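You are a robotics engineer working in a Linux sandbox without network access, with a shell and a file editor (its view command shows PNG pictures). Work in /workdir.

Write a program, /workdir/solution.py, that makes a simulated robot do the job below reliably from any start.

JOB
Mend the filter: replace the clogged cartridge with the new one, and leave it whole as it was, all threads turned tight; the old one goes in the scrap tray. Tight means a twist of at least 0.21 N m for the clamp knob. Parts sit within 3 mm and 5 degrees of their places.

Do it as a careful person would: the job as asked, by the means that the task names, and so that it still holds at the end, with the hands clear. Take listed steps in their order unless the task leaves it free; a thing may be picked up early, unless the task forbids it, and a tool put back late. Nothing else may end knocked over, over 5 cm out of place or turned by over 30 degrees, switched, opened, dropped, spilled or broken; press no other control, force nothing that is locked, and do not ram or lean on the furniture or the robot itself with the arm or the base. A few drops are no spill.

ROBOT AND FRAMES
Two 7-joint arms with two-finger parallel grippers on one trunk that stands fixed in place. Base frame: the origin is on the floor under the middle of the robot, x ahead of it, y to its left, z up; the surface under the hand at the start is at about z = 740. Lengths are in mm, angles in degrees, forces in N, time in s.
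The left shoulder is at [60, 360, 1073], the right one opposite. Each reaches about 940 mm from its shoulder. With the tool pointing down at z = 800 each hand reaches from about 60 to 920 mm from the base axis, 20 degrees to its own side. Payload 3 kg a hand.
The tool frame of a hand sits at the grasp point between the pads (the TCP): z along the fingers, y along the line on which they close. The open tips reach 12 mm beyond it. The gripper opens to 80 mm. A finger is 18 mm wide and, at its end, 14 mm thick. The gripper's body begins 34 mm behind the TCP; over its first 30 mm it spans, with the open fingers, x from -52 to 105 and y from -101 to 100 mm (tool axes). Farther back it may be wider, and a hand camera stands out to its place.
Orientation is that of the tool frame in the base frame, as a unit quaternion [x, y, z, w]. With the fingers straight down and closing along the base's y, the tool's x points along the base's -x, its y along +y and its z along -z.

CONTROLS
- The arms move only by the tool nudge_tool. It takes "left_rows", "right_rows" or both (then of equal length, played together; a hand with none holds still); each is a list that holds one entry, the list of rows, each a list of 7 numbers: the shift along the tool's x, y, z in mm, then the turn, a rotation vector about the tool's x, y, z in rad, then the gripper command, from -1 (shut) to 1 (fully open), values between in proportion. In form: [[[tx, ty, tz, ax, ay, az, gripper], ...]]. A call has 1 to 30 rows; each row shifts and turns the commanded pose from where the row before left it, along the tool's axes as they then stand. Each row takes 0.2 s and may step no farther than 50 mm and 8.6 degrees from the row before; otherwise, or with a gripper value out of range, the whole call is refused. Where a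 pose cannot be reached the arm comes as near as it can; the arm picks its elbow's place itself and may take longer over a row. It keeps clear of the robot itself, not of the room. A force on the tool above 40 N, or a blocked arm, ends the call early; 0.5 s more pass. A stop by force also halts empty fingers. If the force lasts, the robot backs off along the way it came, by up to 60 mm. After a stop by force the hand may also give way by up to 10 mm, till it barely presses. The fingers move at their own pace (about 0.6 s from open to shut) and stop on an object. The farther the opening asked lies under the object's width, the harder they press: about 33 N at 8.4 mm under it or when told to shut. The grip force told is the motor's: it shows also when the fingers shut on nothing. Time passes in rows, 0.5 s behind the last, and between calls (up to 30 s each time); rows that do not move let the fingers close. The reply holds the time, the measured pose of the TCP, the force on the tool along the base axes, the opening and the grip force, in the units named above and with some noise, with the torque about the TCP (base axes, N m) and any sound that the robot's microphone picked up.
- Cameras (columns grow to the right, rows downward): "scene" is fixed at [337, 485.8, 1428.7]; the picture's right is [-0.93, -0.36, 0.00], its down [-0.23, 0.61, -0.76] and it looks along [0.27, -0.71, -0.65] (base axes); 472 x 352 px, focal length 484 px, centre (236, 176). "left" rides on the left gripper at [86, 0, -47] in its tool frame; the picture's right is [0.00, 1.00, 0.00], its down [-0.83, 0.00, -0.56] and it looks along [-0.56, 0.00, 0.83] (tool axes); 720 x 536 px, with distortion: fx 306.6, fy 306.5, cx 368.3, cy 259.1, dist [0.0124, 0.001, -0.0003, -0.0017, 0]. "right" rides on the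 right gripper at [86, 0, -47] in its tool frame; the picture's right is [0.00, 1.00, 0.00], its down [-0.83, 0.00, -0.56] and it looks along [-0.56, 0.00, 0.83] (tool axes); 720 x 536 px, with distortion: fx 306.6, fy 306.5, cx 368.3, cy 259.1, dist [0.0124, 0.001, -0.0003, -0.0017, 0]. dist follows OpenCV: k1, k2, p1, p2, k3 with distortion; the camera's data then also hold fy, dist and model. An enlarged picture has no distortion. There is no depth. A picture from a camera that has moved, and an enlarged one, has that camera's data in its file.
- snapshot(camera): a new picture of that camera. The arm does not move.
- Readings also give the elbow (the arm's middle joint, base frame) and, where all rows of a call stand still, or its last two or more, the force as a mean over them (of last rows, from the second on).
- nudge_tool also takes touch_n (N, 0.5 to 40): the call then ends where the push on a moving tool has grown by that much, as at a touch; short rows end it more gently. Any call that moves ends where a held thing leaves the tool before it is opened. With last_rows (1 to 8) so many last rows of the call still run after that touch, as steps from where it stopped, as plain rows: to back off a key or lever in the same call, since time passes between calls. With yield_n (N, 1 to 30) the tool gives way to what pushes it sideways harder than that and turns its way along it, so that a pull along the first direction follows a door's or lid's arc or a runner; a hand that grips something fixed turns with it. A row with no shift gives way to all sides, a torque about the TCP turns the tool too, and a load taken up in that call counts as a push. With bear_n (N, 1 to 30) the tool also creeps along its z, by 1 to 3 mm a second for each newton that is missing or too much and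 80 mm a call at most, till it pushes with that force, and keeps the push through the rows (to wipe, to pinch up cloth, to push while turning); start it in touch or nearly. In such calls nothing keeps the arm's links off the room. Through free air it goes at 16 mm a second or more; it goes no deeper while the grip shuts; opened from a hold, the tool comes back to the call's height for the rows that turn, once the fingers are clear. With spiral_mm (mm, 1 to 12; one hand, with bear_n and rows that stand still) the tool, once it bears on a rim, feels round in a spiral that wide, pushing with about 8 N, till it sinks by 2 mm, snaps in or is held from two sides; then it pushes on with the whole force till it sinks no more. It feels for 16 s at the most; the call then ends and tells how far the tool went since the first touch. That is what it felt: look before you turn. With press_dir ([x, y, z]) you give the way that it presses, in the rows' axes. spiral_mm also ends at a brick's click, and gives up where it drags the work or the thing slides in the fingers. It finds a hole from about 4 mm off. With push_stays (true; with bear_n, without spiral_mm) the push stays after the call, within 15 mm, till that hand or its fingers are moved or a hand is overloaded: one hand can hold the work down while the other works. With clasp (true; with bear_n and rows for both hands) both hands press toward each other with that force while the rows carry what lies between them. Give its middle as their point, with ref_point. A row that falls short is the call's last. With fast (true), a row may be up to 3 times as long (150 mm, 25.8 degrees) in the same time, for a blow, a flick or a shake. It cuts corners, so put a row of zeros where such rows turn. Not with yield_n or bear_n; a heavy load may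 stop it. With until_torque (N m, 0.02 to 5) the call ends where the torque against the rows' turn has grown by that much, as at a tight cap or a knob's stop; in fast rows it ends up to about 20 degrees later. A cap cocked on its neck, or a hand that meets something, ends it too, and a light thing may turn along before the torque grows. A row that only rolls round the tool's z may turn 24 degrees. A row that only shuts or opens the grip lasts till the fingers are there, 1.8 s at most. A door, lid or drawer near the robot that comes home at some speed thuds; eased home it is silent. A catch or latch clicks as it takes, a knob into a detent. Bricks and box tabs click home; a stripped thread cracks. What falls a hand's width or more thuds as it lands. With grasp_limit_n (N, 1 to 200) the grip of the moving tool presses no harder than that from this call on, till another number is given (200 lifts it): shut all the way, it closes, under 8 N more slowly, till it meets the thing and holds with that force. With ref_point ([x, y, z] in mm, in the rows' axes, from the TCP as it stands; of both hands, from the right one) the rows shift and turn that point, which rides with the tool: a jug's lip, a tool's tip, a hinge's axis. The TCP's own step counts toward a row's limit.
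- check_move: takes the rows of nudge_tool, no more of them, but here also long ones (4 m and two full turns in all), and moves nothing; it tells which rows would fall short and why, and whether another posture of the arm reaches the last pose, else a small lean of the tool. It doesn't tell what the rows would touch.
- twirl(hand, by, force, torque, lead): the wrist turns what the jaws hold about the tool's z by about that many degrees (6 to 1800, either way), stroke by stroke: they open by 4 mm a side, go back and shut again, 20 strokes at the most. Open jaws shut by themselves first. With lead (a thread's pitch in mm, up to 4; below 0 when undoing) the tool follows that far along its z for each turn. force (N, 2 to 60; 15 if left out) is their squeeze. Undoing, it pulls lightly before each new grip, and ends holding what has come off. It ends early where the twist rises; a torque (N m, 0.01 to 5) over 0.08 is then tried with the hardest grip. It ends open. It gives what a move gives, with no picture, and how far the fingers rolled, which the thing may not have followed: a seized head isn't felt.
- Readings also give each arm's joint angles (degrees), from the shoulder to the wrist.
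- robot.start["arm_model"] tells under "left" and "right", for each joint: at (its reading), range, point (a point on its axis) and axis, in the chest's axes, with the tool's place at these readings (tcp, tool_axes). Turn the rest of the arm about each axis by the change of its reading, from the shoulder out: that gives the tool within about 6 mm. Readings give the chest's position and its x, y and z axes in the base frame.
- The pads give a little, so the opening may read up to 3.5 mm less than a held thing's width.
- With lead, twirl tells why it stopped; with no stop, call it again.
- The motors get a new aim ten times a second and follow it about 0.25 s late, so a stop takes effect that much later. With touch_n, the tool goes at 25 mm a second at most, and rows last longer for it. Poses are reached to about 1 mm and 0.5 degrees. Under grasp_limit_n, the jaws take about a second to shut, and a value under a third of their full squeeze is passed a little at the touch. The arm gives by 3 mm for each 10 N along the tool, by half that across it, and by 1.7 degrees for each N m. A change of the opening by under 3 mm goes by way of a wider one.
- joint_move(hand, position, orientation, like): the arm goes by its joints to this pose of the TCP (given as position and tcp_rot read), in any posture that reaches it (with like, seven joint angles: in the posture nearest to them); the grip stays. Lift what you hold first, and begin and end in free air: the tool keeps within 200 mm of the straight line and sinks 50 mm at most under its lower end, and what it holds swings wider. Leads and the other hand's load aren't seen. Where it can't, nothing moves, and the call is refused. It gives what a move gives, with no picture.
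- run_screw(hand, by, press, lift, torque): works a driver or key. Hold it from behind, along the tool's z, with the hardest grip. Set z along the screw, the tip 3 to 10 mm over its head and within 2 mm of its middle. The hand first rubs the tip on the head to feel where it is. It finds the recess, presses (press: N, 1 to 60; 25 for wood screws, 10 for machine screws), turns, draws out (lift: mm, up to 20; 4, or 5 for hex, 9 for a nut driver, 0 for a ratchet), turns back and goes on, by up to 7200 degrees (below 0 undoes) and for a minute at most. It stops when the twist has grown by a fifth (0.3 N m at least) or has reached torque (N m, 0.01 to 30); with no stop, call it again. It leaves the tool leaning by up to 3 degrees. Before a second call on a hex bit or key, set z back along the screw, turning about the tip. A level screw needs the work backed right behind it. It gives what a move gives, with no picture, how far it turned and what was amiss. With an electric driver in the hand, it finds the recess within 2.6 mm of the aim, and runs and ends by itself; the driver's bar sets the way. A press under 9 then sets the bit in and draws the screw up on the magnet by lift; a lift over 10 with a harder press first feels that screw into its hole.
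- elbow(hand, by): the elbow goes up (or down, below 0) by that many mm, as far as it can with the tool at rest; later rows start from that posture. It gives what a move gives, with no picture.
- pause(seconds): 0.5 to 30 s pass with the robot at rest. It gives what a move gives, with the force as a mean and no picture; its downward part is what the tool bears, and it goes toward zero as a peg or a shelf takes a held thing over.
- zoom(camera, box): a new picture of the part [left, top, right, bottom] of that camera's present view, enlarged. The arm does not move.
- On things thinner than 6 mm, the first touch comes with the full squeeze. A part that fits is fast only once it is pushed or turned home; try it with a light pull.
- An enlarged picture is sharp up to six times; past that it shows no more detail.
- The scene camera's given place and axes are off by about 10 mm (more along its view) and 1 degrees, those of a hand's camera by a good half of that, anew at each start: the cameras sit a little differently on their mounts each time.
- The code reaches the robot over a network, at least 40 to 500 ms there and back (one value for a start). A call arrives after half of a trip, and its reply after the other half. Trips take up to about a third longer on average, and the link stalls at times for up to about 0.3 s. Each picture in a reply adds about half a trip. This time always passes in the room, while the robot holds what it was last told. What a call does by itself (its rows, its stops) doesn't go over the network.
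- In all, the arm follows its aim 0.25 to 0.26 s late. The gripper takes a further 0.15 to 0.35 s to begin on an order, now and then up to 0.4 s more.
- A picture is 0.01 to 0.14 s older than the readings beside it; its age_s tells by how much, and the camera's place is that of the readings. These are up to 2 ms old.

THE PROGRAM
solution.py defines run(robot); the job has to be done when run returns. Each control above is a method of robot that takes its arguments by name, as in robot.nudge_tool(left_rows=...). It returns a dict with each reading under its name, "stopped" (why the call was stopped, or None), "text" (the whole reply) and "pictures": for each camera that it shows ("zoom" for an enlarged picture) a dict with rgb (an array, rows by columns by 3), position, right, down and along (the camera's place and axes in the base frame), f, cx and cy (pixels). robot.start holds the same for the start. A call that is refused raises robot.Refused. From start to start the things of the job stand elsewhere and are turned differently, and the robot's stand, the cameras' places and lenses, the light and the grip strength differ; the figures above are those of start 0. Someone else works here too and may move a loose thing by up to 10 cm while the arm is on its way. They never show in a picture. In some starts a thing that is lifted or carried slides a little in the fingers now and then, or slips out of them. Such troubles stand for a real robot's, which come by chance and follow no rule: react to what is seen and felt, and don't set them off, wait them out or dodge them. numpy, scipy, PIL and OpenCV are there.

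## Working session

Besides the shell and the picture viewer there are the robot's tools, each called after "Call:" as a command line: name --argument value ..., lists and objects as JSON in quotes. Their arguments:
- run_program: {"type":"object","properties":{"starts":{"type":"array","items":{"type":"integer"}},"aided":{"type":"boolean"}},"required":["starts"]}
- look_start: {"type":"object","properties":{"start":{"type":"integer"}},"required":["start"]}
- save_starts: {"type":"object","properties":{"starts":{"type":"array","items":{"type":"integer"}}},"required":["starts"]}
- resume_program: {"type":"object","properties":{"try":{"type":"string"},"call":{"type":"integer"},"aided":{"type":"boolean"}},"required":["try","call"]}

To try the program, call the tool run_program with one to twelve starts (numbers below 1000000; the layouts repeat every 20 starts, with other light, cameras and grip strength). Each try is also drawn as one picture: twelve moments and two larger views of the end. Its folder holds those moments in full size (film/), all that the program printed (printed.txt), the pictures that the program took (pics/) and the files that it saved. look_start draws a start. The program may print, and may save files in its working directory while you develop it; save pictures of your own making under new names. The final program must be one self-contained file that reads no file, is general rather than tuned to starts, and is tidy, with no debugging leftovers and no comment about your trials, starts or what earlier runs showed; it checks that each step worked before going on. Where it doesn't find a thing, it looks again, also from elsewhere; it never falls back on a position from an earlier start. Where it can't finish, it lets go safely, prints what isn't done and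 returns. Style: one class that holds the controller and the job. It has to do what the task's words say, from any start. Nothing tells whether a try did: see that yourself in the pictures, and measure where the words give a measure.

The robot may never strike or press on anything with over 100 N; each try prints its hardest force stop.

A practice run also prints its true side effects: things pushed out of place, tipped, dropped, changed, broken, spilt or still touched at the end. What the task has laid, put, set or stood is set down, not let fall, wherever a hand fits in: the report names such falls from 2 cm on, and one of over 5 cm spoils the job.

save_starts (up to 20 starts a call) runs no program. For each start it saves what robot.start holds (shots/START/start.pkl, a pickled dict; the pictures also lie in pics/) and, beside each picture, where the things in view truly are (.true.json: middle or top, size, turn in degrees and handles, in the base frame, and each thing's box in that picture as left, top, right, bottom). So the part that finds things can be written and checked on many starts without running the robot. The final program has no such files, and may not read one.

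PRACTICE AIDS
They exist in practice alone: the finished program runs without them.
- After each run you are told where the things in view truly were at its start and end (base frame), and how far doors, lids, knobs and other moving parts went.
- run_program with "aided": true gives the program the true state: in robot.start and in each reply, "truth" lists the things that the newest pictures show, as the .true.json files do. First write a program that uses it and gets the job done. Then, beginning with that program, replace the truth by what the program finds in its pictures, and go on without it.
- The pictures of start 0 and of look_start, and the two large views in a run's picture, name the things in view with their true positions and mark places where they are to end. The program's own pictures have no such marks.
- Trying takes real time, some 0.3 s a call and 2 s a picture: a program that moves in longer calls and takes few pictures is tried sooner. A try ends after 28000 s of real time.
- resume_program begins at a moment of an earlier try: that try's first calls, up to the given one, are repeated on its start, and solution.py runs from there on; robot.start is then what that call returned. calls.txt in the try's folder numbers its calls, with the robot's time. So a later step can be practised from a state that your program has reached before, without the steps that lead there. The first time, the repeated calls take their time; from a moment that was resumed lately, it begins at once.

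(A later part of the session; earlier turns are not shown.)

Call:
run_program --starts '[504,505,506,507,508,509,510,511,512,513,514,515]'

```text
start 504: the program ran to its end; ended at 772 s after 319 calls; force stops 0; side effects: none; picture: runs/039_start504/film.png
truly, at the start (base frame, mm): filter base middle [597.0, -64.0, 817.0], turned -129.0 degrees; new cartridge middle [719.0, -98.0, 770.0], turned -161.0 degrees; filter hood middle [597.0, -64.0, 839.0], turned -129.0 degrees; clamp knob middle [597.0, -64.0, 897.0], turned -129.0 degrees; scrap top [565.0, -255.0, 744.0], turned -90.0 degrees; dropping funnel middle [552.0, -500.0, 846.0], turned -90.0 degrees; yellow thermometer middle [630.0, -500.0, 861.0], turned -90.0 degrees; bulb condenser middle [716.0, -500.0, 850.0], turned -90.0 degrees; leaflet middle [885.0, -39.0, 873.0], turned -87.0 degrees; scrap tray middle [565.0, -255.0, 754.0], turned -90.0 degrees; glassware holder middle [630.0, -500.0, 782.0], turned -90.0 degrees
truly, at the end (base frame, mm): filter base middle [596.0, -62.0, 817.0], turned -129.0 degrees; filter hood middle [596.0, -62.0, 839.0], turned -128.0 degrees; clamp knob middle [596.0, -62.0, 897.0], turned 175.0 degrees; clogged cartridge middle [566.0, -253.0, 774.0], turned -86.0 degrees; scrap top [565.0, -255.0, 744.0], turned -90.0 degrees; dropping funnel middle [552.0, -500.0, 846.0], turned -90.0 degrees; yellow thermometer middle [630.0, -500.0, 861.0], turned -90.0 degrees; bulb condenser middle [716.0, -500.0, 850.0], turned -90.0 degrees
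The filter is mended.

start 505: the program ran to its end; ended at 717 s after 326 calls; force stops 0; side effects: none; picture: runs/039_start505/film.png
truly, at the start (base frame, mm): filter base middle [484.0, -108.0, 817.0], turned -55.0 degrees; new cartridge middle [618.0, -106.0, 770.0], turned 74.0 degrees; filter hood middle [484.0, -108.0, 839.0], turned -55.0 degrees; clamp knob middle [484.0, -108.0, 897.0], turned -55.0 degrees; scrap top [515.0, -255.0, 744.0], turned -90.0 degrees; dropping funnel middle [502.0, -500.0, 846.0], turned -90.0 degrees; yellow thermometer middle [580.0, -500.0, 861.0], turned -90.0 degrees; bulb condenser middle [666.0, -500.0, 850.0], turned -90.0 degrees; scrap tray middle [515.0, -255.0, 754.0], turned -90.0 degrees; glassware holder middle [580.0, -500.0, 782.0], turned -90.0 degrees
truly, at the end (base frame, mm): filter base middle [480.0, -105.0, 817.0], turned -56.0 degrees; filter hood middle [479.0, -105.0, 839.0], turned -57.0 degrees; clamp knob middle [480.0, -105.0, 897.0], turned -9.0 degrees; clogged cartridge middle [516.0, -256.0, 774.0], turned -12.0 degrees; scrap top [515.0, -255.0, 744.0], turned -90.0 degrees; dropping funnel middle [502.0, -500.0, 846.0], turned -90.0 degrees; yellow thermometer middle [580.0, -500.0, 861.0], turned -90.0 degrees; bulb condenser middle [666.0, -500.0, 850.0], turned -90.0 degrees; scrap tray middle [515.0, -255.0, 754.0], turned -90.0 degrees; glassware holder middle [580.0, -500.0, 782.0], turned -90.0 degrees
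The filter is mended.

start 506: the program ran to its end; ended at 754 s after 330 calls; force stops 0; side effects: none; picture: runs/039_start506/film.png
truly, at the start (base frame, mm): filter base middle [606.0, 56.0, 817.0], turned -103.0 degrees; new cartridge middle [712.0, 105.0, 770.0], turned -153.0 degrees; filter hood middle [606.0, 56.0, 839.0], turned -103.0 degrees; clamp knob middle [606.0, 56.0, 897.0], turned -103.0 degrees; scrap top [615.0, -155.0, 744.0], turned -90.0 degrees; dropping funnel middle [602.0, -400.0, 846.0], turned -90.0 degrees; yellow thermometer middle [680.0, -400.0, 861.0], turned -90.0 degrees; scrap tray middle [615.0, -155.0, 754.0], turned -90.0 degrees; bulb condenser middle [766.0, -400.0, 850.0], turned -90.0 degrees; glassware holder middle [680.0, -400.0, 782.0], turned -90.0 degrees
truly, at the end (base frame, mm): filter base middle [605.0, 55.0, 817.0], turned -101.0 degrees; filter hood middle [604.0, 56.0, 839.0], turned -101.0 degrees; clamp knob middle [605.0, 55.0, 897.0], turned 172.0 degrees; clogged cartridge middle [616.0, -155.0, 774.0], turned -118.0 degrees; scrap top [615.0, -155.0, 744.0], turned -90.0 degrees; dropping funnel middle [602.0, -400.0, 846.0], turned -90.0 degrees; yellow thermometer middle [680.0, -400.0, 861.0], turned -90.0 degrees
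The filter is mended.

start 507: the program ran to its end; ended at 736 s after 325 calls; force stops 0; side effects: none; picture: runs/039_start507/film.png
truly, at the start (base frame, mm): filter base middle [543.0, 63.0, 817.0], turned -124.0 degrees; new cartridge middle [664.0, 85.0, 770.0], turned -126.0 degrees; filter hood middle [543.0, 63.0, 839.0], turned -124.0 degrees; clamp knob middle [543.0, 63.0, 897.0], turned -124.0 degrees; scrap top [515.0, -155.0, 744.0], turned -90.0 degrees; yellow thermometer middle [580.0, -400.0, 861.0], turned -90.0 degrees; bulb condenser middle [666.0, -400.0, 850.0], turned -90.0 degrees; dropping funnel middle [502.0, -400.0, 846.0], turned -90.0 degrees; scrap tray middle [515.0, -155.0, 754.0], turned -90.0 degrees; glassware holder middle [580.0, -400.0, 782.0], turned -90.0 degrees; leaflet middle [844.0, 78.0, 873.0], turned -89.0 degrees
truly, at the end (base frame, mm): filter base middle [542.0, 65.0, 817.0], turned -126.0 degrees; filter hood middle [542.0, 66.0, 839.0], turned -126.0 degrees; clamp knob middle [542.0, 65.0, 897.0], turned 53.0 degrees; clogged cartridge middle [514.0, -153.0, 774.0], turned -82.0 degrees; scrap top [515.0, -155.0, 744.0], turned -90.0 degrees; dropping funnel middle [502.0, -400.0, 846.0], turned -90.0 degrees; yellow thermometer middle [580.0, -400.0, 861.0], turned -90.0 degrees; bulb condenser middle [666.0, -400.0, 850.0], turned -90.0 degrees; glassware holder middle [580.0, -400.0, 782.0], turned -90.0 degrees
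The filter is mended.

start 508: the program ran to its end; ended at 789 s after 344 calls; force stops 0; side effects: none; picture: runs/039_start508/film.png
truly, at the start (base frame, mm): filter base middle [612.0, 286.0, 817.0], turned -111.0 degrees; new cartridge middle [524.0, 57.0, 770.0], turned 74.0 degrees; filter hood middle [612.0, 286.0, 839.0], turned -111.0 degrees; clamp knob middle [612.0, 286.0, 897.0], turned -111.0 degrees; scrap top [565.0, -155.0, 744.0], turned -90.0 degrees; scrap tray middle [565.0, -155.0, 754.0], turned -90.0 degrees; dropping funnel middle [552.0, -400.0, 846.0], turned -90.0 degrees; yellow thermometer middle [630.0, -400.0, 861.0], turned -90.0 degrees
truly, at the end (base frame, mm): filter base middle [610.0, 286.0, 817.0], turned -104.0 degrees; filter hood middle [610.0, 286.0, 839.0], turned -104.0 degrees; clamp knob middle [610.0, 286.0, 897.0], turned 56.0 degrees; clogged cartridge middle [566.0, -155.0, 774.0], turned -71.0 degrees; scrap top [565.0, -155.0, 744.0], turned -90.0 degrees; dropping funnel middle [552.0, -400.0, 846.0], turned -90.0 degrees; yellow thermometer middle [630.0, -400.0, 861.0], turned -90.0 degrees; bulb condenser middle [716.0, -400.0, 850.0], turned -90.0 degrees; glassware holder middle [630.0, -400.0, 782.0], turned -90.0 degrees
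Trying again, as the new cartridge isn't between the fingers.
The filter is mended.

start 509: the program ran to its end; ended at 799 s after 317 calls; force stops 0; side effects: none; picture: runs/039_start509/film.png
truly, at the start (base frame, mm): filter base middle [623.0, -96.0, 817.0], turned -57.0 degrees; new cartridge middle [460.0, -3.0, 770.0], turned 66.0 degrees; filter hood middle [623.0, -96.0, 839.0], turned -57.0 degrees; clamp knob middle [623.0, -96.0, 897.0], turned -57.0 degrees; scrap top [515.0, -255.0, 744.0], turned -90.0 degrees; yellow thermometer middle [580.0, -500.0, 861.0], turned -90.0 degrees; dropping funnel middle [502.0, -500.0, 846.0], turned -90.0 degrees; bulb condenser middle [666.0, -500.0, 850.0], turned -90.0 degrees; glassware holder middle [580.0, -500.0, 782.0], turned -90.0 degrees; scrap tray middle [515.0, -255.0, 754.0], turned -90.0 degrees; leaflet middle [804.0, -12.0, 873.0], turned -88.0 degrees
truly, at the end (base frame, mm): filter base middle [623.0, -95.0, 817.0], turned -59.0 degrees; filter hood middle [623.0, -96.0, 839.0], turned -58.0 degrees; clamp knob middle [623.0, -95.0, 897.0], turned -14.0 degrees; clogged cartridge middle [516.0, -255.0, 774.0], turned 141.0 degrees; scrap top [515.0, -255.0, 744.0], turned -90.0 degrees; dropping funnel middle [502.0, -500.0, 846.0], turned -90.0 degrees; yellow thermometer middle [580.0, -500.0, 861.0], turned -90.0 degrees; bulb condenser middle [666.0, -500.0, 850.0], turned -90.0 degrees; hose plug middle [350.0, 500.0, 747.0], turned -180.0 degrees; hose plug middle [305.0, 465.0, 747.0], turned -180.0 degrees; hose plug middle [395.0, 545.0, 747.0], turned -180.0 degrees; scrap tray middle [515.0, -255.0, 754.0], turned -90.0 degrees; glassware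 holder middle [580.0, -500.0, 782.0], turned -90.0 degrees
The filter is mended.

start 510: the program ran to its end; ended at 758 s after 330 calls; force stops 0; side effects: none; picture: runs/039_start510/film.png
truly, at the start (base frame, mm): filter base middle [554.0, 55.0, 817.0], turned -168.0 degrees; new cartridge middle [506.0, 224.0, 770.0], turned -110.0 degrees; filter hood middle [554.0, 55.0, 839.0], turned -168.0 degrees; clamp knob middle [554.0, 55.0, 897.0], turned -168.0 degrees; scrap top [515.0, -205.0, 744.0], turned -90.0 degrees; yellow thermometer middle [580.0, -450.0, 861.0], turned -90.0 degrees; bulb condenser middle [666.0, -450.0, 850.0], turned -90.0 degrees; dropping funnel middle [502.0, -450.0, 846.0], turned -90.0 degrees; leaflet middle [778.0, 67.0, 873.0], turned -76.0 degrees; scrap tray middle [515.0, -205.0, 754.0], turned -90.0 degrees
truly, at the end (base frame, mm): filter base middle [553.0, 57.0, 817.0], turned -167.0 degrees; filter hood middle [553.0, 56.0, 839.0], turned -166.0 degrees; clamp knob middle [553.0, 57.0, 897.0], turned -131.0 degrees; clogged cartridge middle [516.0, -203.0, 774.0], turned -124.0 degrees; scrap top [515.0, -205.0, 744.0], turned -90.0 degrees; dropping funnel middle [502.0, -450.0, 846.0], turned -90.0 degrees; yellow thermometer middle [580.0, -450.0, 861.0], turned -90.0 degrees; bulb condenser middle [666.0, -450.0, 850.0], turned -90.0 degrees; glassware holder middle [580.0, -450.0, 782.0], turned -90.0 degrees; hose plug middle [305.0, 515.0, 747.0], turned -180.0 degrees; hose plug middle [350.0, 550.0, 747.0], turned -180.0 degrees
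The filter is mended.

start 511: the program ran to its end; ended at 851 s after 356 calls; force stops 0; side effects: none; picture: runs/039_start511/film.png
truly, at the start (base frame, mm): filter base middle [626.0, 21.0, 817.0], turned -166.0 degrees; new cartridge middle [593.0, 123.0, 770.0], turned -25.0 degrees; filter hood middle [626.0, 21.0, 839.0], turned -166.0 degrees; clamp knob middle [626.0, 21.0, 897.0], turned -166.0 degrees; scrap top [565.0, -155.0, 744.0], turned -90.0 degrees; yellow thermometer middle [630.0, -400.0, 861.0], turned -90.0 degrees; dropping funnel middle [552.0, -400.0, 846.0], turned -90.0 degrees; bulb condenser middle [716.0, -400.0, 850.0], turned -90.0 degrees; scrap tray middle [565.0, -155.0, 754.0], turned -90.0 degrees; glassware holder middle [630.0, -400.0, 782.0], turned -90.0 degrees
truly, at the end (base frame, mm): filter base middle [625.0, 21.0, 817.0], turned -167.0 degrees; filter hood middle [625.0, 21.0, 839.0], turned -167.0 degrees; clamp knob middle [625.0, 21.0, 897.0], turned -129.0 degrees; clogged cartridge middle [564.0, -155.0, 774.0], turned -88.0 degrees; scrap top [565.0, -155.0, 744.0], turned -90.0 degrees; dropping funnel middle [552.0, -400.0, 846.0], turned -90.0 degrees; yellow thermometer middle [630.0, -400.0, 861.0], turned -90.0 degrees; bulb condenser middle [716.0, -400.0, 850.0], turned -90.0 degrees
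The filter is mended.

start 512: the program ran to its end; ended at 788 s after 361 calls; force stops 0; side effects: none; picture: runs/039_start512/film.png
truly, at the start (base frame, mm): filter base middle [537.0, 73.0, 817.0], turned -38.0 degrees; new cartridge middle [639.0, 130.0, 770.0], turned -91.0 degrees; filter hood middle [537.0, 73.0, 839.0], turned -38.0 degrees; clamp knob middle [537.0, 73.0, 897.0], turned -38.0 degrees; scrap top [515.0, -105.0, 744.0], turned -90.0 degrees; yellow thermometer middle [580.0, -350.0, 861.0], turned -90.0 degrees; dropping funnel middle [502.0, -350.0, 846.0], turned -90.0 degrees; bulb condenser middle [666.0, -350.0, 850.0], turned -90.0 degrees; leaflet middle [805.0, 111.0, 873.0], turned -89.0 degrees; scrap tray middle [515.0, -105.0, 754.0], turned -90.0 degrees; glassware holder middle [580.0, -350.0, 782.0], turned -90.0 degrees
truly, at the end (base frame, mm): filter base middle [537.0, 70.0, 817.0], turned -40.0 degrees; filter hood middle [538.0, 70.0, 839.0], turned -40.0 degrees; clamp knob middle [537.0, 70.0, 897.0], turned 110.0 degrees; clogged cartridge middle [513.0, -104.0, 774.0], turned 11.0 degrees; scrap top [515.0, -105.0, 744.0], turned -90.0 degrees; dropping funnel middle [502.0, -350.0, 846.0], turned -90.0 degrees; yellow thermometer middle [580.0, -350.0, 861.0], turned -90.0 degrees; bulb condenser middle [666.0, -350.0, 850.0], turned -90.0 degrees; glassware holder middle [580.0, -350.0, 782.0], turned -90.0 degrees
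Trying again, as the plate has slipped out.
The filter is mended.

start 513: the program ran to its end; ended at 771 s after 355 calls; force stops 0; side effects: none; picture: runs/039_start513/film.png
truly, at the start (base frame, mm): filter base middle [554.0, -66.0, 817.0], turned -143.0 degrees; new cartridge middle [590.0, 99.0, 770.0], turned 171.0 degrees; filter hood middle [554.0, -66.0, 839.0], turned -143.0 degrees; clamp knob middle [554.0, -66.0, 897.0], turned -143.0 degrees; scrap top [515.0, -205.0, 744.0], turned -90.0 degrees; yellow thermometer middle [580.0, -450.0, 861.0], turned -90.0 degrees; dropping funnel middle [502.0, -450.0, 846.0], turned -90.0 degrees; bulb condenser middle [666.0, -450.0, 850.0], turned -90.0 degrees; scrap tray middle [515.0, -205.0, 754.0], turned -90.0 degrees; leaflet middle [744.0, -35.0, 873.0], turned -94.0 degrees; glassware holder middle [580.0, -450.0, 782.0], turned -90.0 degrees
truly, at the end (base frame, mm): filter base middle [560.0, -68.0, 817.0], turned -140.0 degrees; filter hood middle [560.0, -69.0, 839.0], turned -140.0 degrees; clamp knob middle [560.0, -68.0, 897.0], turned -122.0 degrees; clogged cartridge middle [515.0, -205.0, 774.0], turned 70.0 degrees; scrap top [515.0, -205.0, 744.0], turned -90.0 degrees; dropping funnel middle [502.0, -450.0, 846.0], turned -90.0 degrees; yellow thermometer middle [580.0, -450.0, 861.0], turned -90.0 degrees; bulb condenser middle [666.0, -450.0, 850.0], turned -90.0 degrees; glassware holder middle [580.0, -450.0, 782.0], turned -90.0 degrees
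The filter is mended.

start 514: the program ran to its end; ended at 831 s after 358 calls; force stops 0; side effects: none; picture: runs/039_start514/film.png
truly, at the start (base frame, mm): filter base middle [621.0, 43.0, 817.0], turned -144.0 degrees; new cartridge middle [630.0, 151.0, 770.0], turned 3.0 degrees; filter hood middle [621.0, 43.0, 839.0], turned -144.0 degrees; clamp knob middle [621.0, 43.0, 897.0], turned -144.0 degrees; scrap top [515.0, -105.0, 744.0], turned -90.0 degrees; yellow thermometer middle [580.0, -350.0, 861.0], turned -90.0 degrees; bulb condenser middle [666.0, -350.0, 850.0], turned -90.0 degrees; dropping funnel middle [502.0, -350.0, 846.0], turned -90.0 degrees; scrap tray middle [515.0, -105.0, 754.0], turned -90.0 degrees; glassware holder middle [580.0, -350.0, 782.0], turned -90.0 degrees; leaflet middle [808.0, 90.0, 873.0], turned -88.0 degrees
truly, at the end (base frame, mm): filter base middle [621.0, 48.0, 817.0], turned -146.0 degrees; filter hood middle [621.0, 47.0, 839.0], turned -145.0 degrees; clamp knob middle [621.0, 48.0, 897.0], turned -70.0 degrees; clogged cartridge middle [518.0, -105.0, 774.0], turned 59.0 degrees; scrap top [515.0, -105.0, 744.0], turned -90.0 degrees; dropping funnel middle [502.0, -350.0, 846.0], turned -90.0 degrees; yellow thermometer middle [580.0, -350.0, 861.0], turned -90.0 degrees; bulb condenser middle [666.0, -350.0, 850.0], turned -90.0 degrees; glassware holder middle [580.0, -350.0, 782.0], turned -90.0 degrees
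The filter is mended.

start 515: the program ran to its end; ended at 842 s after 350 calls; force stops 0; side effects: none; picture: runs/039_start515/film.png
truly, at the start (base frame, mm): filter base middle [609.0, -8.0, 817.0], turned -103.0 degrees; new cartridge middle [581.0, 253.0, 770.0], turned -18.0 degrees; filter hood middle [609.0, -8.0, 839.0], turned -103.0 degrees; clamp knob middle [609.0, -8.0, 897.0], turned -103.0 degrees; scrap top [515.0, -205.0, 744.0], turned -90.0 degrees; yellow thermometer middle [580.0, -450.0, 861.0], turned -90.0 degrees; bulb condenser middle [666.0, -450.0, 850.0], turned -90.0 degrees; dropping funnel middle [502.0, -450.0, 846.0], turned -90.0 degrees; scrap tray middle [515.0, -205.0, 754.0], turned -90.0 degrees; leaflet middle [809.0, -41.0, 873.0], turned -93.0 degrees; glassware holder middle [580.0, -450.0, 782.0], turned -90.0 degrees
truly, at the end (base frame, mm): filter base middle [610.0, -6.0, 817.0], turned -103.0 degrees; filter hood middle [610.0, -6.0, 839.0], turned -100.0 degrees; clamp knob middle [610.0, -6.0, 897.0], turned -67.0 degrees; clogged cartridge middle [514.0, -205.0, 774.0], turned -87.0 degrees; scrap top [515.0, -205.0, 744.0], turned -90.0 degrees; dropping funnel middle [502.0, -450.0, 846.0], turned -90.0 degrees; yellow thermometer middle [580.0, -450.0, 861.0], turned -90.0 degrees; bulb condenser middle [666.0, -450.0, 850.0], turned -90.0 degrees; glassware holder middle [580.0, -450.0, 782.0], turned -90.0 degrees
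Trying again, as the hood isn't between the fingers.
The filter is mended.
```

```bash
cd /workdir && md5sum solution.py dev/final.py && wc -l solution.py && ls runs | tail -15
```

```text
bb2c310b3d9b21d9515fd8cf4378ba75  solution.py
bb2c310b3d9b21d9515fd8cf4378ba75  dev/final.py
1465 solution.py
038_start431
038_start434
038_start436
039_start504
039_start505
039_start506
039_start507
039_start508
039_start509
039_start510
039_start511
039_start512
039_start513
039_start514
039_start515
```

```bash
cd /workdir && sed -n 1,420p solution.py
```

```text
"""Mend the oil mist filter: swap its clogged cartridge for the new one.

Knob, hood, plate and cartridge come off the filter's rod one by one and go back in the
opposite order. The filter stands loose, so one hand holds it while the other turns the knob.
Parts are found by their colours and measured by fitting their outlines to the pictures of
the hand cameras. Lengths are in mm, angles in degrees, forces in N, torques in N m.
"""

import contextlib
import itertools

import cv2
import numpy as np
from scipy import ndimage
from scipy.optimize import least_squares
from scipy.spatial.transform import Rotation

SIDE = {"left": 1, "right": -1}
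UP = np.array([0.0, 0.0, 1.0])
TABLE = 740.0
SHOULDER = np.array([60.0, 360.0, 1073.0])
REACH = 765.0                   # of a hand that points down, seen from above
ARM = 708.0                     # from the shoulder to the wrist, nearly stretched
LIMB = 400.0                    # from the elbow to the shoulder, and to the tool's axis
WRIST, CRANK = 207.0, 88.0      # the wrist lies so far behind the TCP and beside the tool's axis
CLEAR = TABLE + 185.0           # fingertips and loads pass over the filter at this height
HIGH = TABLE + 295.0            # and over everything else at this one
PITCH, STROKE = 1.0, 240.0      # of the rod's thread, and of the wrist
TIGHT = 0.38                    # well over the 0.21 asked for, as the readings are noisy
TRIES = 10                      # for each step
TRAY_HALF, TRAY_FLOOR, TRAY_RIM = 60.0, 4.0, 28.0

OLD, NEW = "clogged cartridge", "new cartridge"

# Every part is round about its own z, which starts at its foot.
#   solids: (radius, from, to)         rims: sharp edges (radius, height[, depth of six lobes])
#   seat: its foot's height on the filter, entry: the height from which it is a close fit
#   grip: the TCP's height over its foot, deep: a surer one, for which the rod is in the way
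#   width: what the jaws read on it
#   lies: the tilts at which it can come to lie, holds: (height, width) of slanting grips
CARTRIDGE = dict(solids=[(20.6, 0, 60)], rims=[(20.8, 0), (20.8, 55.6), (20.9, 60), (12, 60)],
                 seat=55, entry=70, grip=67, deep=53, width=40.5,
                 lies=[90], holds=[(42, 40), (30, 40), (18, 40), (54, 40), (6, 40)])
PARTS = {
    "base": dict(solids=[(44.4, 0, 6.5), (19.5, 6.5, 40), (32.8, 40, 54), (24.5, 54, 62),
                         (3, 62, 154)],
                 rims=[(44.3, 0), (44.5, 6.5), (32.6, 40), (32.8, 54), (24.6, 55), (24.5, 62),
                       (2.8, 154)],
                 seat=0, width=65, colours=["grey"]),
    OLD: dict(CARTRIDGE, colours=["brown", "grey"]),
    NEW: dict(CARTRIDGE, colours=["grey"]),
    "plate": dict(solids=[(21.4, 0, 3.7), (9, 3.7, 22)],
                  rims=[(21.3, 0), (21.4, 3.7), (9, 4), (9, 22), (3.5, 22)],
                  seat=115, entry=159, grip=20, width=17.5, colours=["brass"],
                  lies=[125, 180], holds=[(2, 43), (26, 17.5)]),
    "hood": dict(solids=[(29, 0, 88)], rims=[(29, 0), (29, 88), (3.6, 88)],
                 seat=55, entry=75, grip=73, width=57, colours=["blue"],
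                 lies=[90], holds=[(74, 57), (44, 57), (14, 57), (82, 57), (6, 57)]),
    "knob": dict(solids=[(9, 0, 15), (15.2, 15, 27.5)],
                 rims=[(8.8, 0), (16.4, 15.5, 1), (16.5, 26.2, 1), (14.6, 28, 1)],
                 seat=143, entry=159, grip=24, width=32.5, colours=["black"],
                 lies=[64, 90, 180], holds=[(21, 32.5)]),
}
THREAD = 6.0                    # the loose knob rests this far over its seat
SLOTS = 71.0                    # the height of the ring of slots in the hood

# Bounds on the logarithms of brightness, blue over red and green over both, less the bench's.
COLOURS = {
    "bench": ((-0.8, -0.14, -0.06), (0.45, 0.16, 0.06)),
    "grey": ((-9, -0.5, -0.09), (9, -0.1, 0.06)),
    "black": ((-9, -0.5, -0.09), (-0.15, -0.06, 0.06)),
    "blue": ((-9, 0.2, -0.15), (9, 9, 0.15)),
    "brass": ((-9, -9, 0.08), (9, -0.5, 9)),
    "brown": ((-9, -9, -0.4), (-0.3, -0.4, 0.25)),
    "red": ((-1.0, -9, -9), (9, -0.45, -0.14)),
}

# Poses (x, y, z, yaw, tilt) of the left hand; those of the right are their mirror images.
REST = (420, 400, 1150, 0, 0)
REST_JOINTS = [-8, -36, 1, 141, 1, 75, -7]      # of either arm there, with its elbow on top
LOOKOUTS = [(480, 170, 1120, 0, 0), (560, 60, 1070, 55, 0), (500, 130, 1090, -5, -25),
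            (560, 230, 1080, -80, 15), (620, 120, 1060, -140, 0)]
HOLD_TILT = -82.0               # of the hand that holds the base
LEAN = -35.0                    # at this tilt the rod passes beside the gripper's body
TILTS = np.arange(-50, 31, 5)   # at which a hand can work just over the bench

CELL = 5.0
GRID = np.stack(np.meshgrid(np.arange(200, 1000, CELL), np.arange(-700, 700, CELL), [0.0],
                            indexing="ij"), axis=-1)[:, :, 0]


class FilterMender:
    """A step that goes wrong raises RuntimeError; the hands then let go and it is tried anew."""

    def __init__(self, robot):
        self.robot = robot
        self.state = robot.start
        self.aim = {hand: self.pose(hand) for hand in SIDE}
        self.opening = {hand: 80.0 for hand in SIDE}
        self.mounting = {hand: np.zeros(6) for hand in SIDE}
        self.bench_tone = {hand: np.zeros(3) for hand in SIDE}
        self.bench = self.room = None   # maps: distance to the bench's edge, to foreign things
        self.tray = None                # its middle and axes
        self.things = {}                # name: foot and axes
        self.stack = []                 # the parts on the filter, from below
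        self.hand = "left"              # the hand at work
        self.stances = [(0, 0)]         # its (added yaw, tilt) at a place: now, and maybe later
        self.held = None                # name, foot and axes in the tool's frame
        self.astray = set()             # things that have yet to be seen in their places
        self.helper = None              # the hand at the base and its way back
        self.failed = []                # hands and poses to which a move went wrong

    # ------------------------------------------------------------------ geometry

    @staticmethod
    def unit(vectors):
        return vectors / (np.linalg.norm(vectors, axis=-1, keepdims=True) + 1e-12)

    @staticmethod
    def apart(points, point):
        """Distances as seen from above."""
        return np.linalg.norm(points[..., :2] - point[:2], axis=-1)

    @staticmethod
    def level(bearing):
        """Level unit vectors at these bearings."""
        angle = np.radians(bearing)
        return np.stack([np.cos(angle), np.sin(angle), np.zeros_like(angle)], axis=-1)

    @staticmethod
    def bearing(vector):
        return np.degrees(np.arctan2(vector[1], vector[0]))

    @staticmethod
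    def wrap(angle):
        return (angle + 180) % 360 - 180

    @staticmethod
    def turn(vector):
        return Rotation.from_rotvec(vector, degrees=True).as_matrix()

    @staticmethod
    def frame(yaw, tilt=0.0):
        """Tool axes: the fingers lean by tilt toward the bearing yaw, away from the camera."""
        return Rotation.from_euler("ZY", [yaw, 180 - tilt], degrees=True).as_matrix()

    @staticmethod
    def angles(axes):
        return np.degrees([np.arctan2(-axes[0, 1], axes[1, 1]),
                           np.arctan2(-axes[2, 0], -axes[2, 2])])

    @staticmethod
    def from_shoulder(hand, point):
        return point[..., :3] - SHOULDER * [1, SIDE[hand], 1]

    def azimuth(self, hand, point):
        return self.bearing(self.from_shoulder(hand, point))

    def reaches(self, hand, points):
        return self.apart(self.from_shoulder(hand, points), UP) < REACH

    @staticmethod
    def other(hand):
        return "right" if hand == "left" else "left"

    @staticmethod
    def upright(axes):
        return axes[2, 2] > 0.9

    @staticmethod
    def extent(name, axes, way=-UP):
        """How far a part that is turned like this reaches from its foot, downward or that way."""
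        x, y, z = way @ axes
        return max(radius * np.hypot(x, y) + height * z
                   for radius, height, *_ in PARTS[name]["rims"])

    @staticmethod
    def middle(name, foot, axes):
        return foot + PARTS[name]["solids"][-1][2] / 2 * axes[:, 2]

    @staticmethod
    def reverse(name, foot, axes):
        """The pose of a part that is turned end for end."""
        return foot + PARTS[name]["solids"][-1][2] * axes[:, 2], axes * [1, -1, -1]

    def middle_yaw(self, hand, point, tilt=0.0):
        """The yaw at which the wrist is in the middle of its range."""
        return self.azimuth(hand, point) + SIDE[hand] * (120 if tilt < -60 else -45)

    # ------------------------------------------------------------------ arms

    def call(self, name, **arguments):
        try:
            reply = getattr(self.robot, name)(**arguments)
        except self.robot.Refused as refusal:
            raise RuntimeError(f"{name} was refused: {refusal}") from refusal
        if "left_position" in reply:
            self.state = reply
        return reply

    def read(self, hand, name):
        return np.array(self.state[f"{hand}_{name}"], float)

    def pose(self, hand):
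        axes = Rotation.from_quat(self.read(hand, "tcp_rot")).as_matrix()
        return self.read(hand, "position"), axes

    def play(self, hand, rows, **options):
        """Run rows of shift, turn and opening. Tell whether a touch or a twist ended them."""
        for first in range(0, len(rows), 30):
            batch = np.array(rows[first:first + 30], float)
            self.opening[hand] = batch[-1, 6]
            batch[:, 6] = np.clip(batch[:, 6] / 40 - 1, -1, 1)
            reply = self.call("nudge_tool", **{hand + "_rows": [batch.tolist()]}, **options)
            point, axes = self.aim[hand]
            for row in batch:
                point, axes = point + axes @ row[:3], axes @ self.turn(np.degrees(row[3:6]))
            self.aim[hand] = point, axes
            stopped, short = reply["stopped"], "out of reach" in reply["text"]
            if stopped or short or "bear_n" in options:
                self.aim[hand] = self.pose(hand)
            if self.held and hand == self.hand and not self.gripping(hand):
                raise RuntimeError(f"the {self.held[0]} has slipped out")
            if short:
                raise RuntimeError(f"the {hand} hand can't reach")
            if stopped and "asked" not in stopped:
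                raise RuntimeError(f"the {hand} hand was stopped: {stopped}")
            if stopped:
                return True
        return False

    def waypoints(self, hand, start, end, step, turn):
        """Poses (x, y, z, yaw, tilt) from start to end that keep the wrist within its range."""
        ends = np.array([start, end], float)
        for pose in ends:
            middle = self.middle_yaw(hand, pose, pose[4])
            pose[3] = middle + self.wrap(pose[3] - middle)
        way = ends[1] - ends[0]
        count = max(np.linalg.norm(way[:3]) / step, np.linalg.norm(way[3:]) / turn)
        return np.linspace(*ends, int(count) + 2)[1:]

    def rows(self, hand, poses):
        (point, axes), rows = self.aim[hand], []
        for pose in poses:
            turned = self.frame(*pose[3:])
            rows.append(np.r_[axes.T @ (pose[:3] - point),
                              Rotation.from_matrix(axes.T @ turned).as_rotvec(),
                              self.opening[hand]])
            point, axes = pose[:3], turned
        return rows

    def aimed(self, hand):
        return np.r_[self.aim[hand][0], self.angles(self.aim[hand][1])]

    def move(self, hand, pose, step=40.0, **options):
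        """Go straight to a point or a pose. Tell whether a touch ended the move."""
        if np.linalg.norm(self.aim[hand][0] - self.pose(hand)[0]) > 7:
            self.aim[hand] = self.pose(hand)
        start = self.aimed(hand)
        poses = self.waypoints(hand, start, np.r_[pose, start[len(pose):]], step, 7.5)
        self.failed.append((hand, poses[-1]))
        touched = self.play(hand, self.rows(hand, [*poses, poses[-1], poses[-1]]), **options)
        self.failed.pop()
        return touched

    def feel(self, hand, pose, step=5.0):
        """Move slowly where nothing ought to be in the way."""
        touched = self.move(hand, pose, step, touch_n=4)
        if touched and np.linalg.norm(self.pose(hand)[0] - pose[:3]) > 2.5:
            self.failed.append((hand, np.r_[pose, self.aimed(hand)[len(pose):]]))
            raise RuntimeError(f"something is in the {hand} hand's way")

    def failures(self, hand, pose):
        """How often a move to about this place and yaw has gone wrong."""
        return sum(hand == each and self.apart(pose, aim) < 25
                   and abs(self.wrap(pose[3] - aim[3])) < 16 for each, aim in self.failed)

    def over(self, hand, height):
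        return np.r_[self.aim[hand][0][:2], height]

    def settle(self, hand, point, tolerance=0.35):
        """Correct the aim till the tool truly stands over the point."""
        for _ in range(5):
            error = point - self.pose(hand)[0]
            if np.hypot(*error[:2]) < tolerance:
                break
            self.move(hand, self.aim[hand][0] + error * [0.8, 0.8, 0.5], step=3)

    def jaws(self, hand, opening):
        self.play(hand, [np.r_[np.zeros(6), min(opening, 80)]])

    def gripping(self, hand):
        return self.read(hand, "width") > self.opening[hand] + 4

    def grip(self, hand, name, opening=0.0, widths=None):
        self.jaws(hand, opening)
        least, most = widths or (PARTS[name]["width"] - 4, PARTS[name]["width"] + 4)
        if not least < self.read(hand, "width") < most:
            raise RuntimeError(f"the {hand} hand missed the {name}")

    def roll(self, angle, step, opening=0.0, lead=0.0):
        """Rows that turn the tool about its z, clockwise as seen from behind."""
        count = int(abs(angle) / step) + 1
        each = angle / count
        return [[0, 0, lead * each / 360, 0, 0, np.radians(each), opening]] * count

    def go_high(self, hand, pose):
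        """Go to one of the poses over the whole bench."""
        pose = np.array(pose) * [1, SIDE[hand], 1, SIDE[hand], 1]
        if self.aim[hand][0][2] < HIGH:
            self.move(hand, self.over(hand, HIGH + 25))
        if np.abs(self.aimed(hand) - pose).max() > 5:
            self.move(hand, pose)

    def rest(self, hand):
        """Get a hand out of the way, and its elbow back on top if it has wandered."""
        try:
            self.go_high(hand, REST)
        except RuntimeError:
            if self.pose(hand)[0][2] < HIGH:
                raise
        if np.abs(self.read(hand, "joint angles") - REST_JOINTS).max() > 20:
            self.call("joint_move", hand=hand, position=[REST[0], SIDE[hand] * REST[1], REST[2]],
                      orientation=Rotation.from_matrix(self.frame(0)).as_quat().tolist(),
                      like=REST_JOINTS)
            self.aim[hand] = self.pose(hand)

    def work_with(self, hand):
        """Make way for an empty hand, and unwind its arm if the shoulder has turned far."""
        self.rest(self.other(hand))
        if abs(self.read(hand, "joint angles")[0]) > 75:
            self.rest(hand)
        self.hand = hand

    def travel(self, point, yaw, tilt=0.0):
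        """Cross to above the point, hand straight down, at a height that clears everything."""
        hand, start = self.hand, self.aimed(self.hand)
        body = self.body(self.read(hand, "width"))
        lowest = CLEAR + max(12, np.linalg.norm(self.held[1]) if self.held else 0)
        lowest += max(abs(tilt), abs(start[4])) / 3
        for height in np.arange(lowest, HIGH + 45, 20):
            risen = np.r_[start[:2], max(start[2], height), start[3:]]
            corners = [risen, [*risen[:4], 0], [*point[:2], height, yaw, 0]]
            if all(self.clearance(body, pose) > 8
                   for pose in self.waypoints(hand, *corners[1:], 30, 20)[:-1]):
                break
        for corner in (*corners, [*point[:2], height, yaw, tilt], [*point[:2], lowest, yaw, tilt]):
            way = corner - self.aimed(hand)
            if max(*np.abs(way[:3]), *np.abs(self.wrap(way[3:]))) > 1:
                self.move(hand, corner, 20 if self.held else 40)

    # ------------------------------------------------------------------ pictures

    def snap(self, hand):
        picture = self.call("snapshot", camera=hand)["pictures"][hand]
        axes = np.c_[picture["right"], picture["down"], picture["along"]]
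        # OpenCV puts the middles of pixels on whole numbers.
        lens = np.array([[picture["f"], 0, picture["cx"] - 0.5],
                         [0, picture.get("fy", picture["f"]), picture["cy"] - 0.5], [0, 0, 1]])
        return dict(hand=hand, tool=self.pose(hand), width=self.read(hand, "width"),
                    eye=np.array(picture["position"], float),
                    axes=Rotation.from_matrix(axes).as_matrix(), lens=lens,
                    dist=np.array(picture.get("dist", np.zeros(5)), float),
                    rgb=np.array(picture["rgb"], np.uint8))

    def develop(self, shot):
        """A view from the camera's true place: no distortion, and the gripper blanked out."""
        mounting, lens, rgb = self.mounting[shot["hand"]], shot["lens"], shot["rgb"]
        view = dict(hand=shot["hand"], lens=lens, eye=shot["eye"] + shot["axes"] @ mounting[:3],
                    axes=shot["axes"] @ self.turn(mounting[3:]))
        pieces = [[(x, y, -33) for x in (-22, 22) for y in (-101, 101)]]
        for side, corners in itertools.product((-1, 1), (
                [(0, 13), (16, 13), (0, -11), (24, -11)],
                [(5, -11), (24, -11), (18, -34), (46, -34)])):
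            pieces.append([(x, side * (shot["width"] / 2 + out), z)
                           for x in (-10.5, 10.5) for out, z in corners])
        gripper = np.zeros(rgb.shape[:2], np.uint8)
        for piece in pieces:
            pixels = self.project(view, shot["tool"][0] + piece @ shot["tool"][1].T)
            cv2.fillConvexPoly(gripper, cv2.convexHull(pixels.astype(np.int32)), 1)
        red, green, blue = cv2.split(np.log(np.float32(cv2.medianBlur(rgb, 5)) + 8))
        images = dict(rgb=cv2.GaussianBlur(np.float32(rgb), (0, 0), 0.7),
                      tone=cv2.merge([(red + green + blue) / 3, blue - red,
                                      green - (red + blue) / 2]))
        maps = cv2.initUndistortRectifyMap(lens, shot["dist"], None, lens, rgb.shape[1::-1],
                                           cv2.CV_32FC1)
        for key, image in images.items():
            view[key] = cv2.remap(image, *maps, cv2.INTER_LINEAR, borderValue=(np.nan,) * 3)
            view[key][gripper > 0] = np.nan
        return view

    def look(self, hand):
        """Take a view; what the hand holds is measured in it."""
        view = self.develop(self.snap(hand))
        if self.held and hand == self.hand:
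            self.measure_load(view)
        return view

    @staticmethod
    def project(view, points):
        seen = (points - view["eye"]) @ view["axes"]
        flat = seen[..., :2] / np.maximum(seen[..., 2:], 1e-3)
        return flat * view["lens"].diagonal()[:2] + view["lens"][:2, 2]

    @staticmethod
    def sample(image, pixels):
        """The image's values at these places; NaN outside it."""
        flat = np.clip(pixels.reshape(-1, 2), -9, 9999).astype(np.float32)
        block = np.pad(flat, ((0, 1000 - len(flat) % 1000), (0, 0))).reshape(-1, 1000, 2)
        values = cv2.remap(image, block, None, cv2.INTER_LINEAR, borderValue=(np.nan,) * 3)
        return values.reshape(-1, 3)[:len(flat)].reshape(*pixels.shape[:-1], 3)

    def votes(self, views, points, colours):
        """For each point: in how many views it has one of the colours, and in how many it shows."""
        hits, shown = np.zeros((2, *points.shape[:-1]))
        for view in views:
            tone = self.sample(view["tone"], self.project(view, points))
            tone -= self.bench_tone[view["hand"]]
            hits += np.any([((tone > COLOURS[colour][0]) & (tone < COLOURS[colour][1])).all(-1)
                            for colour in colours], axis=0)
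```

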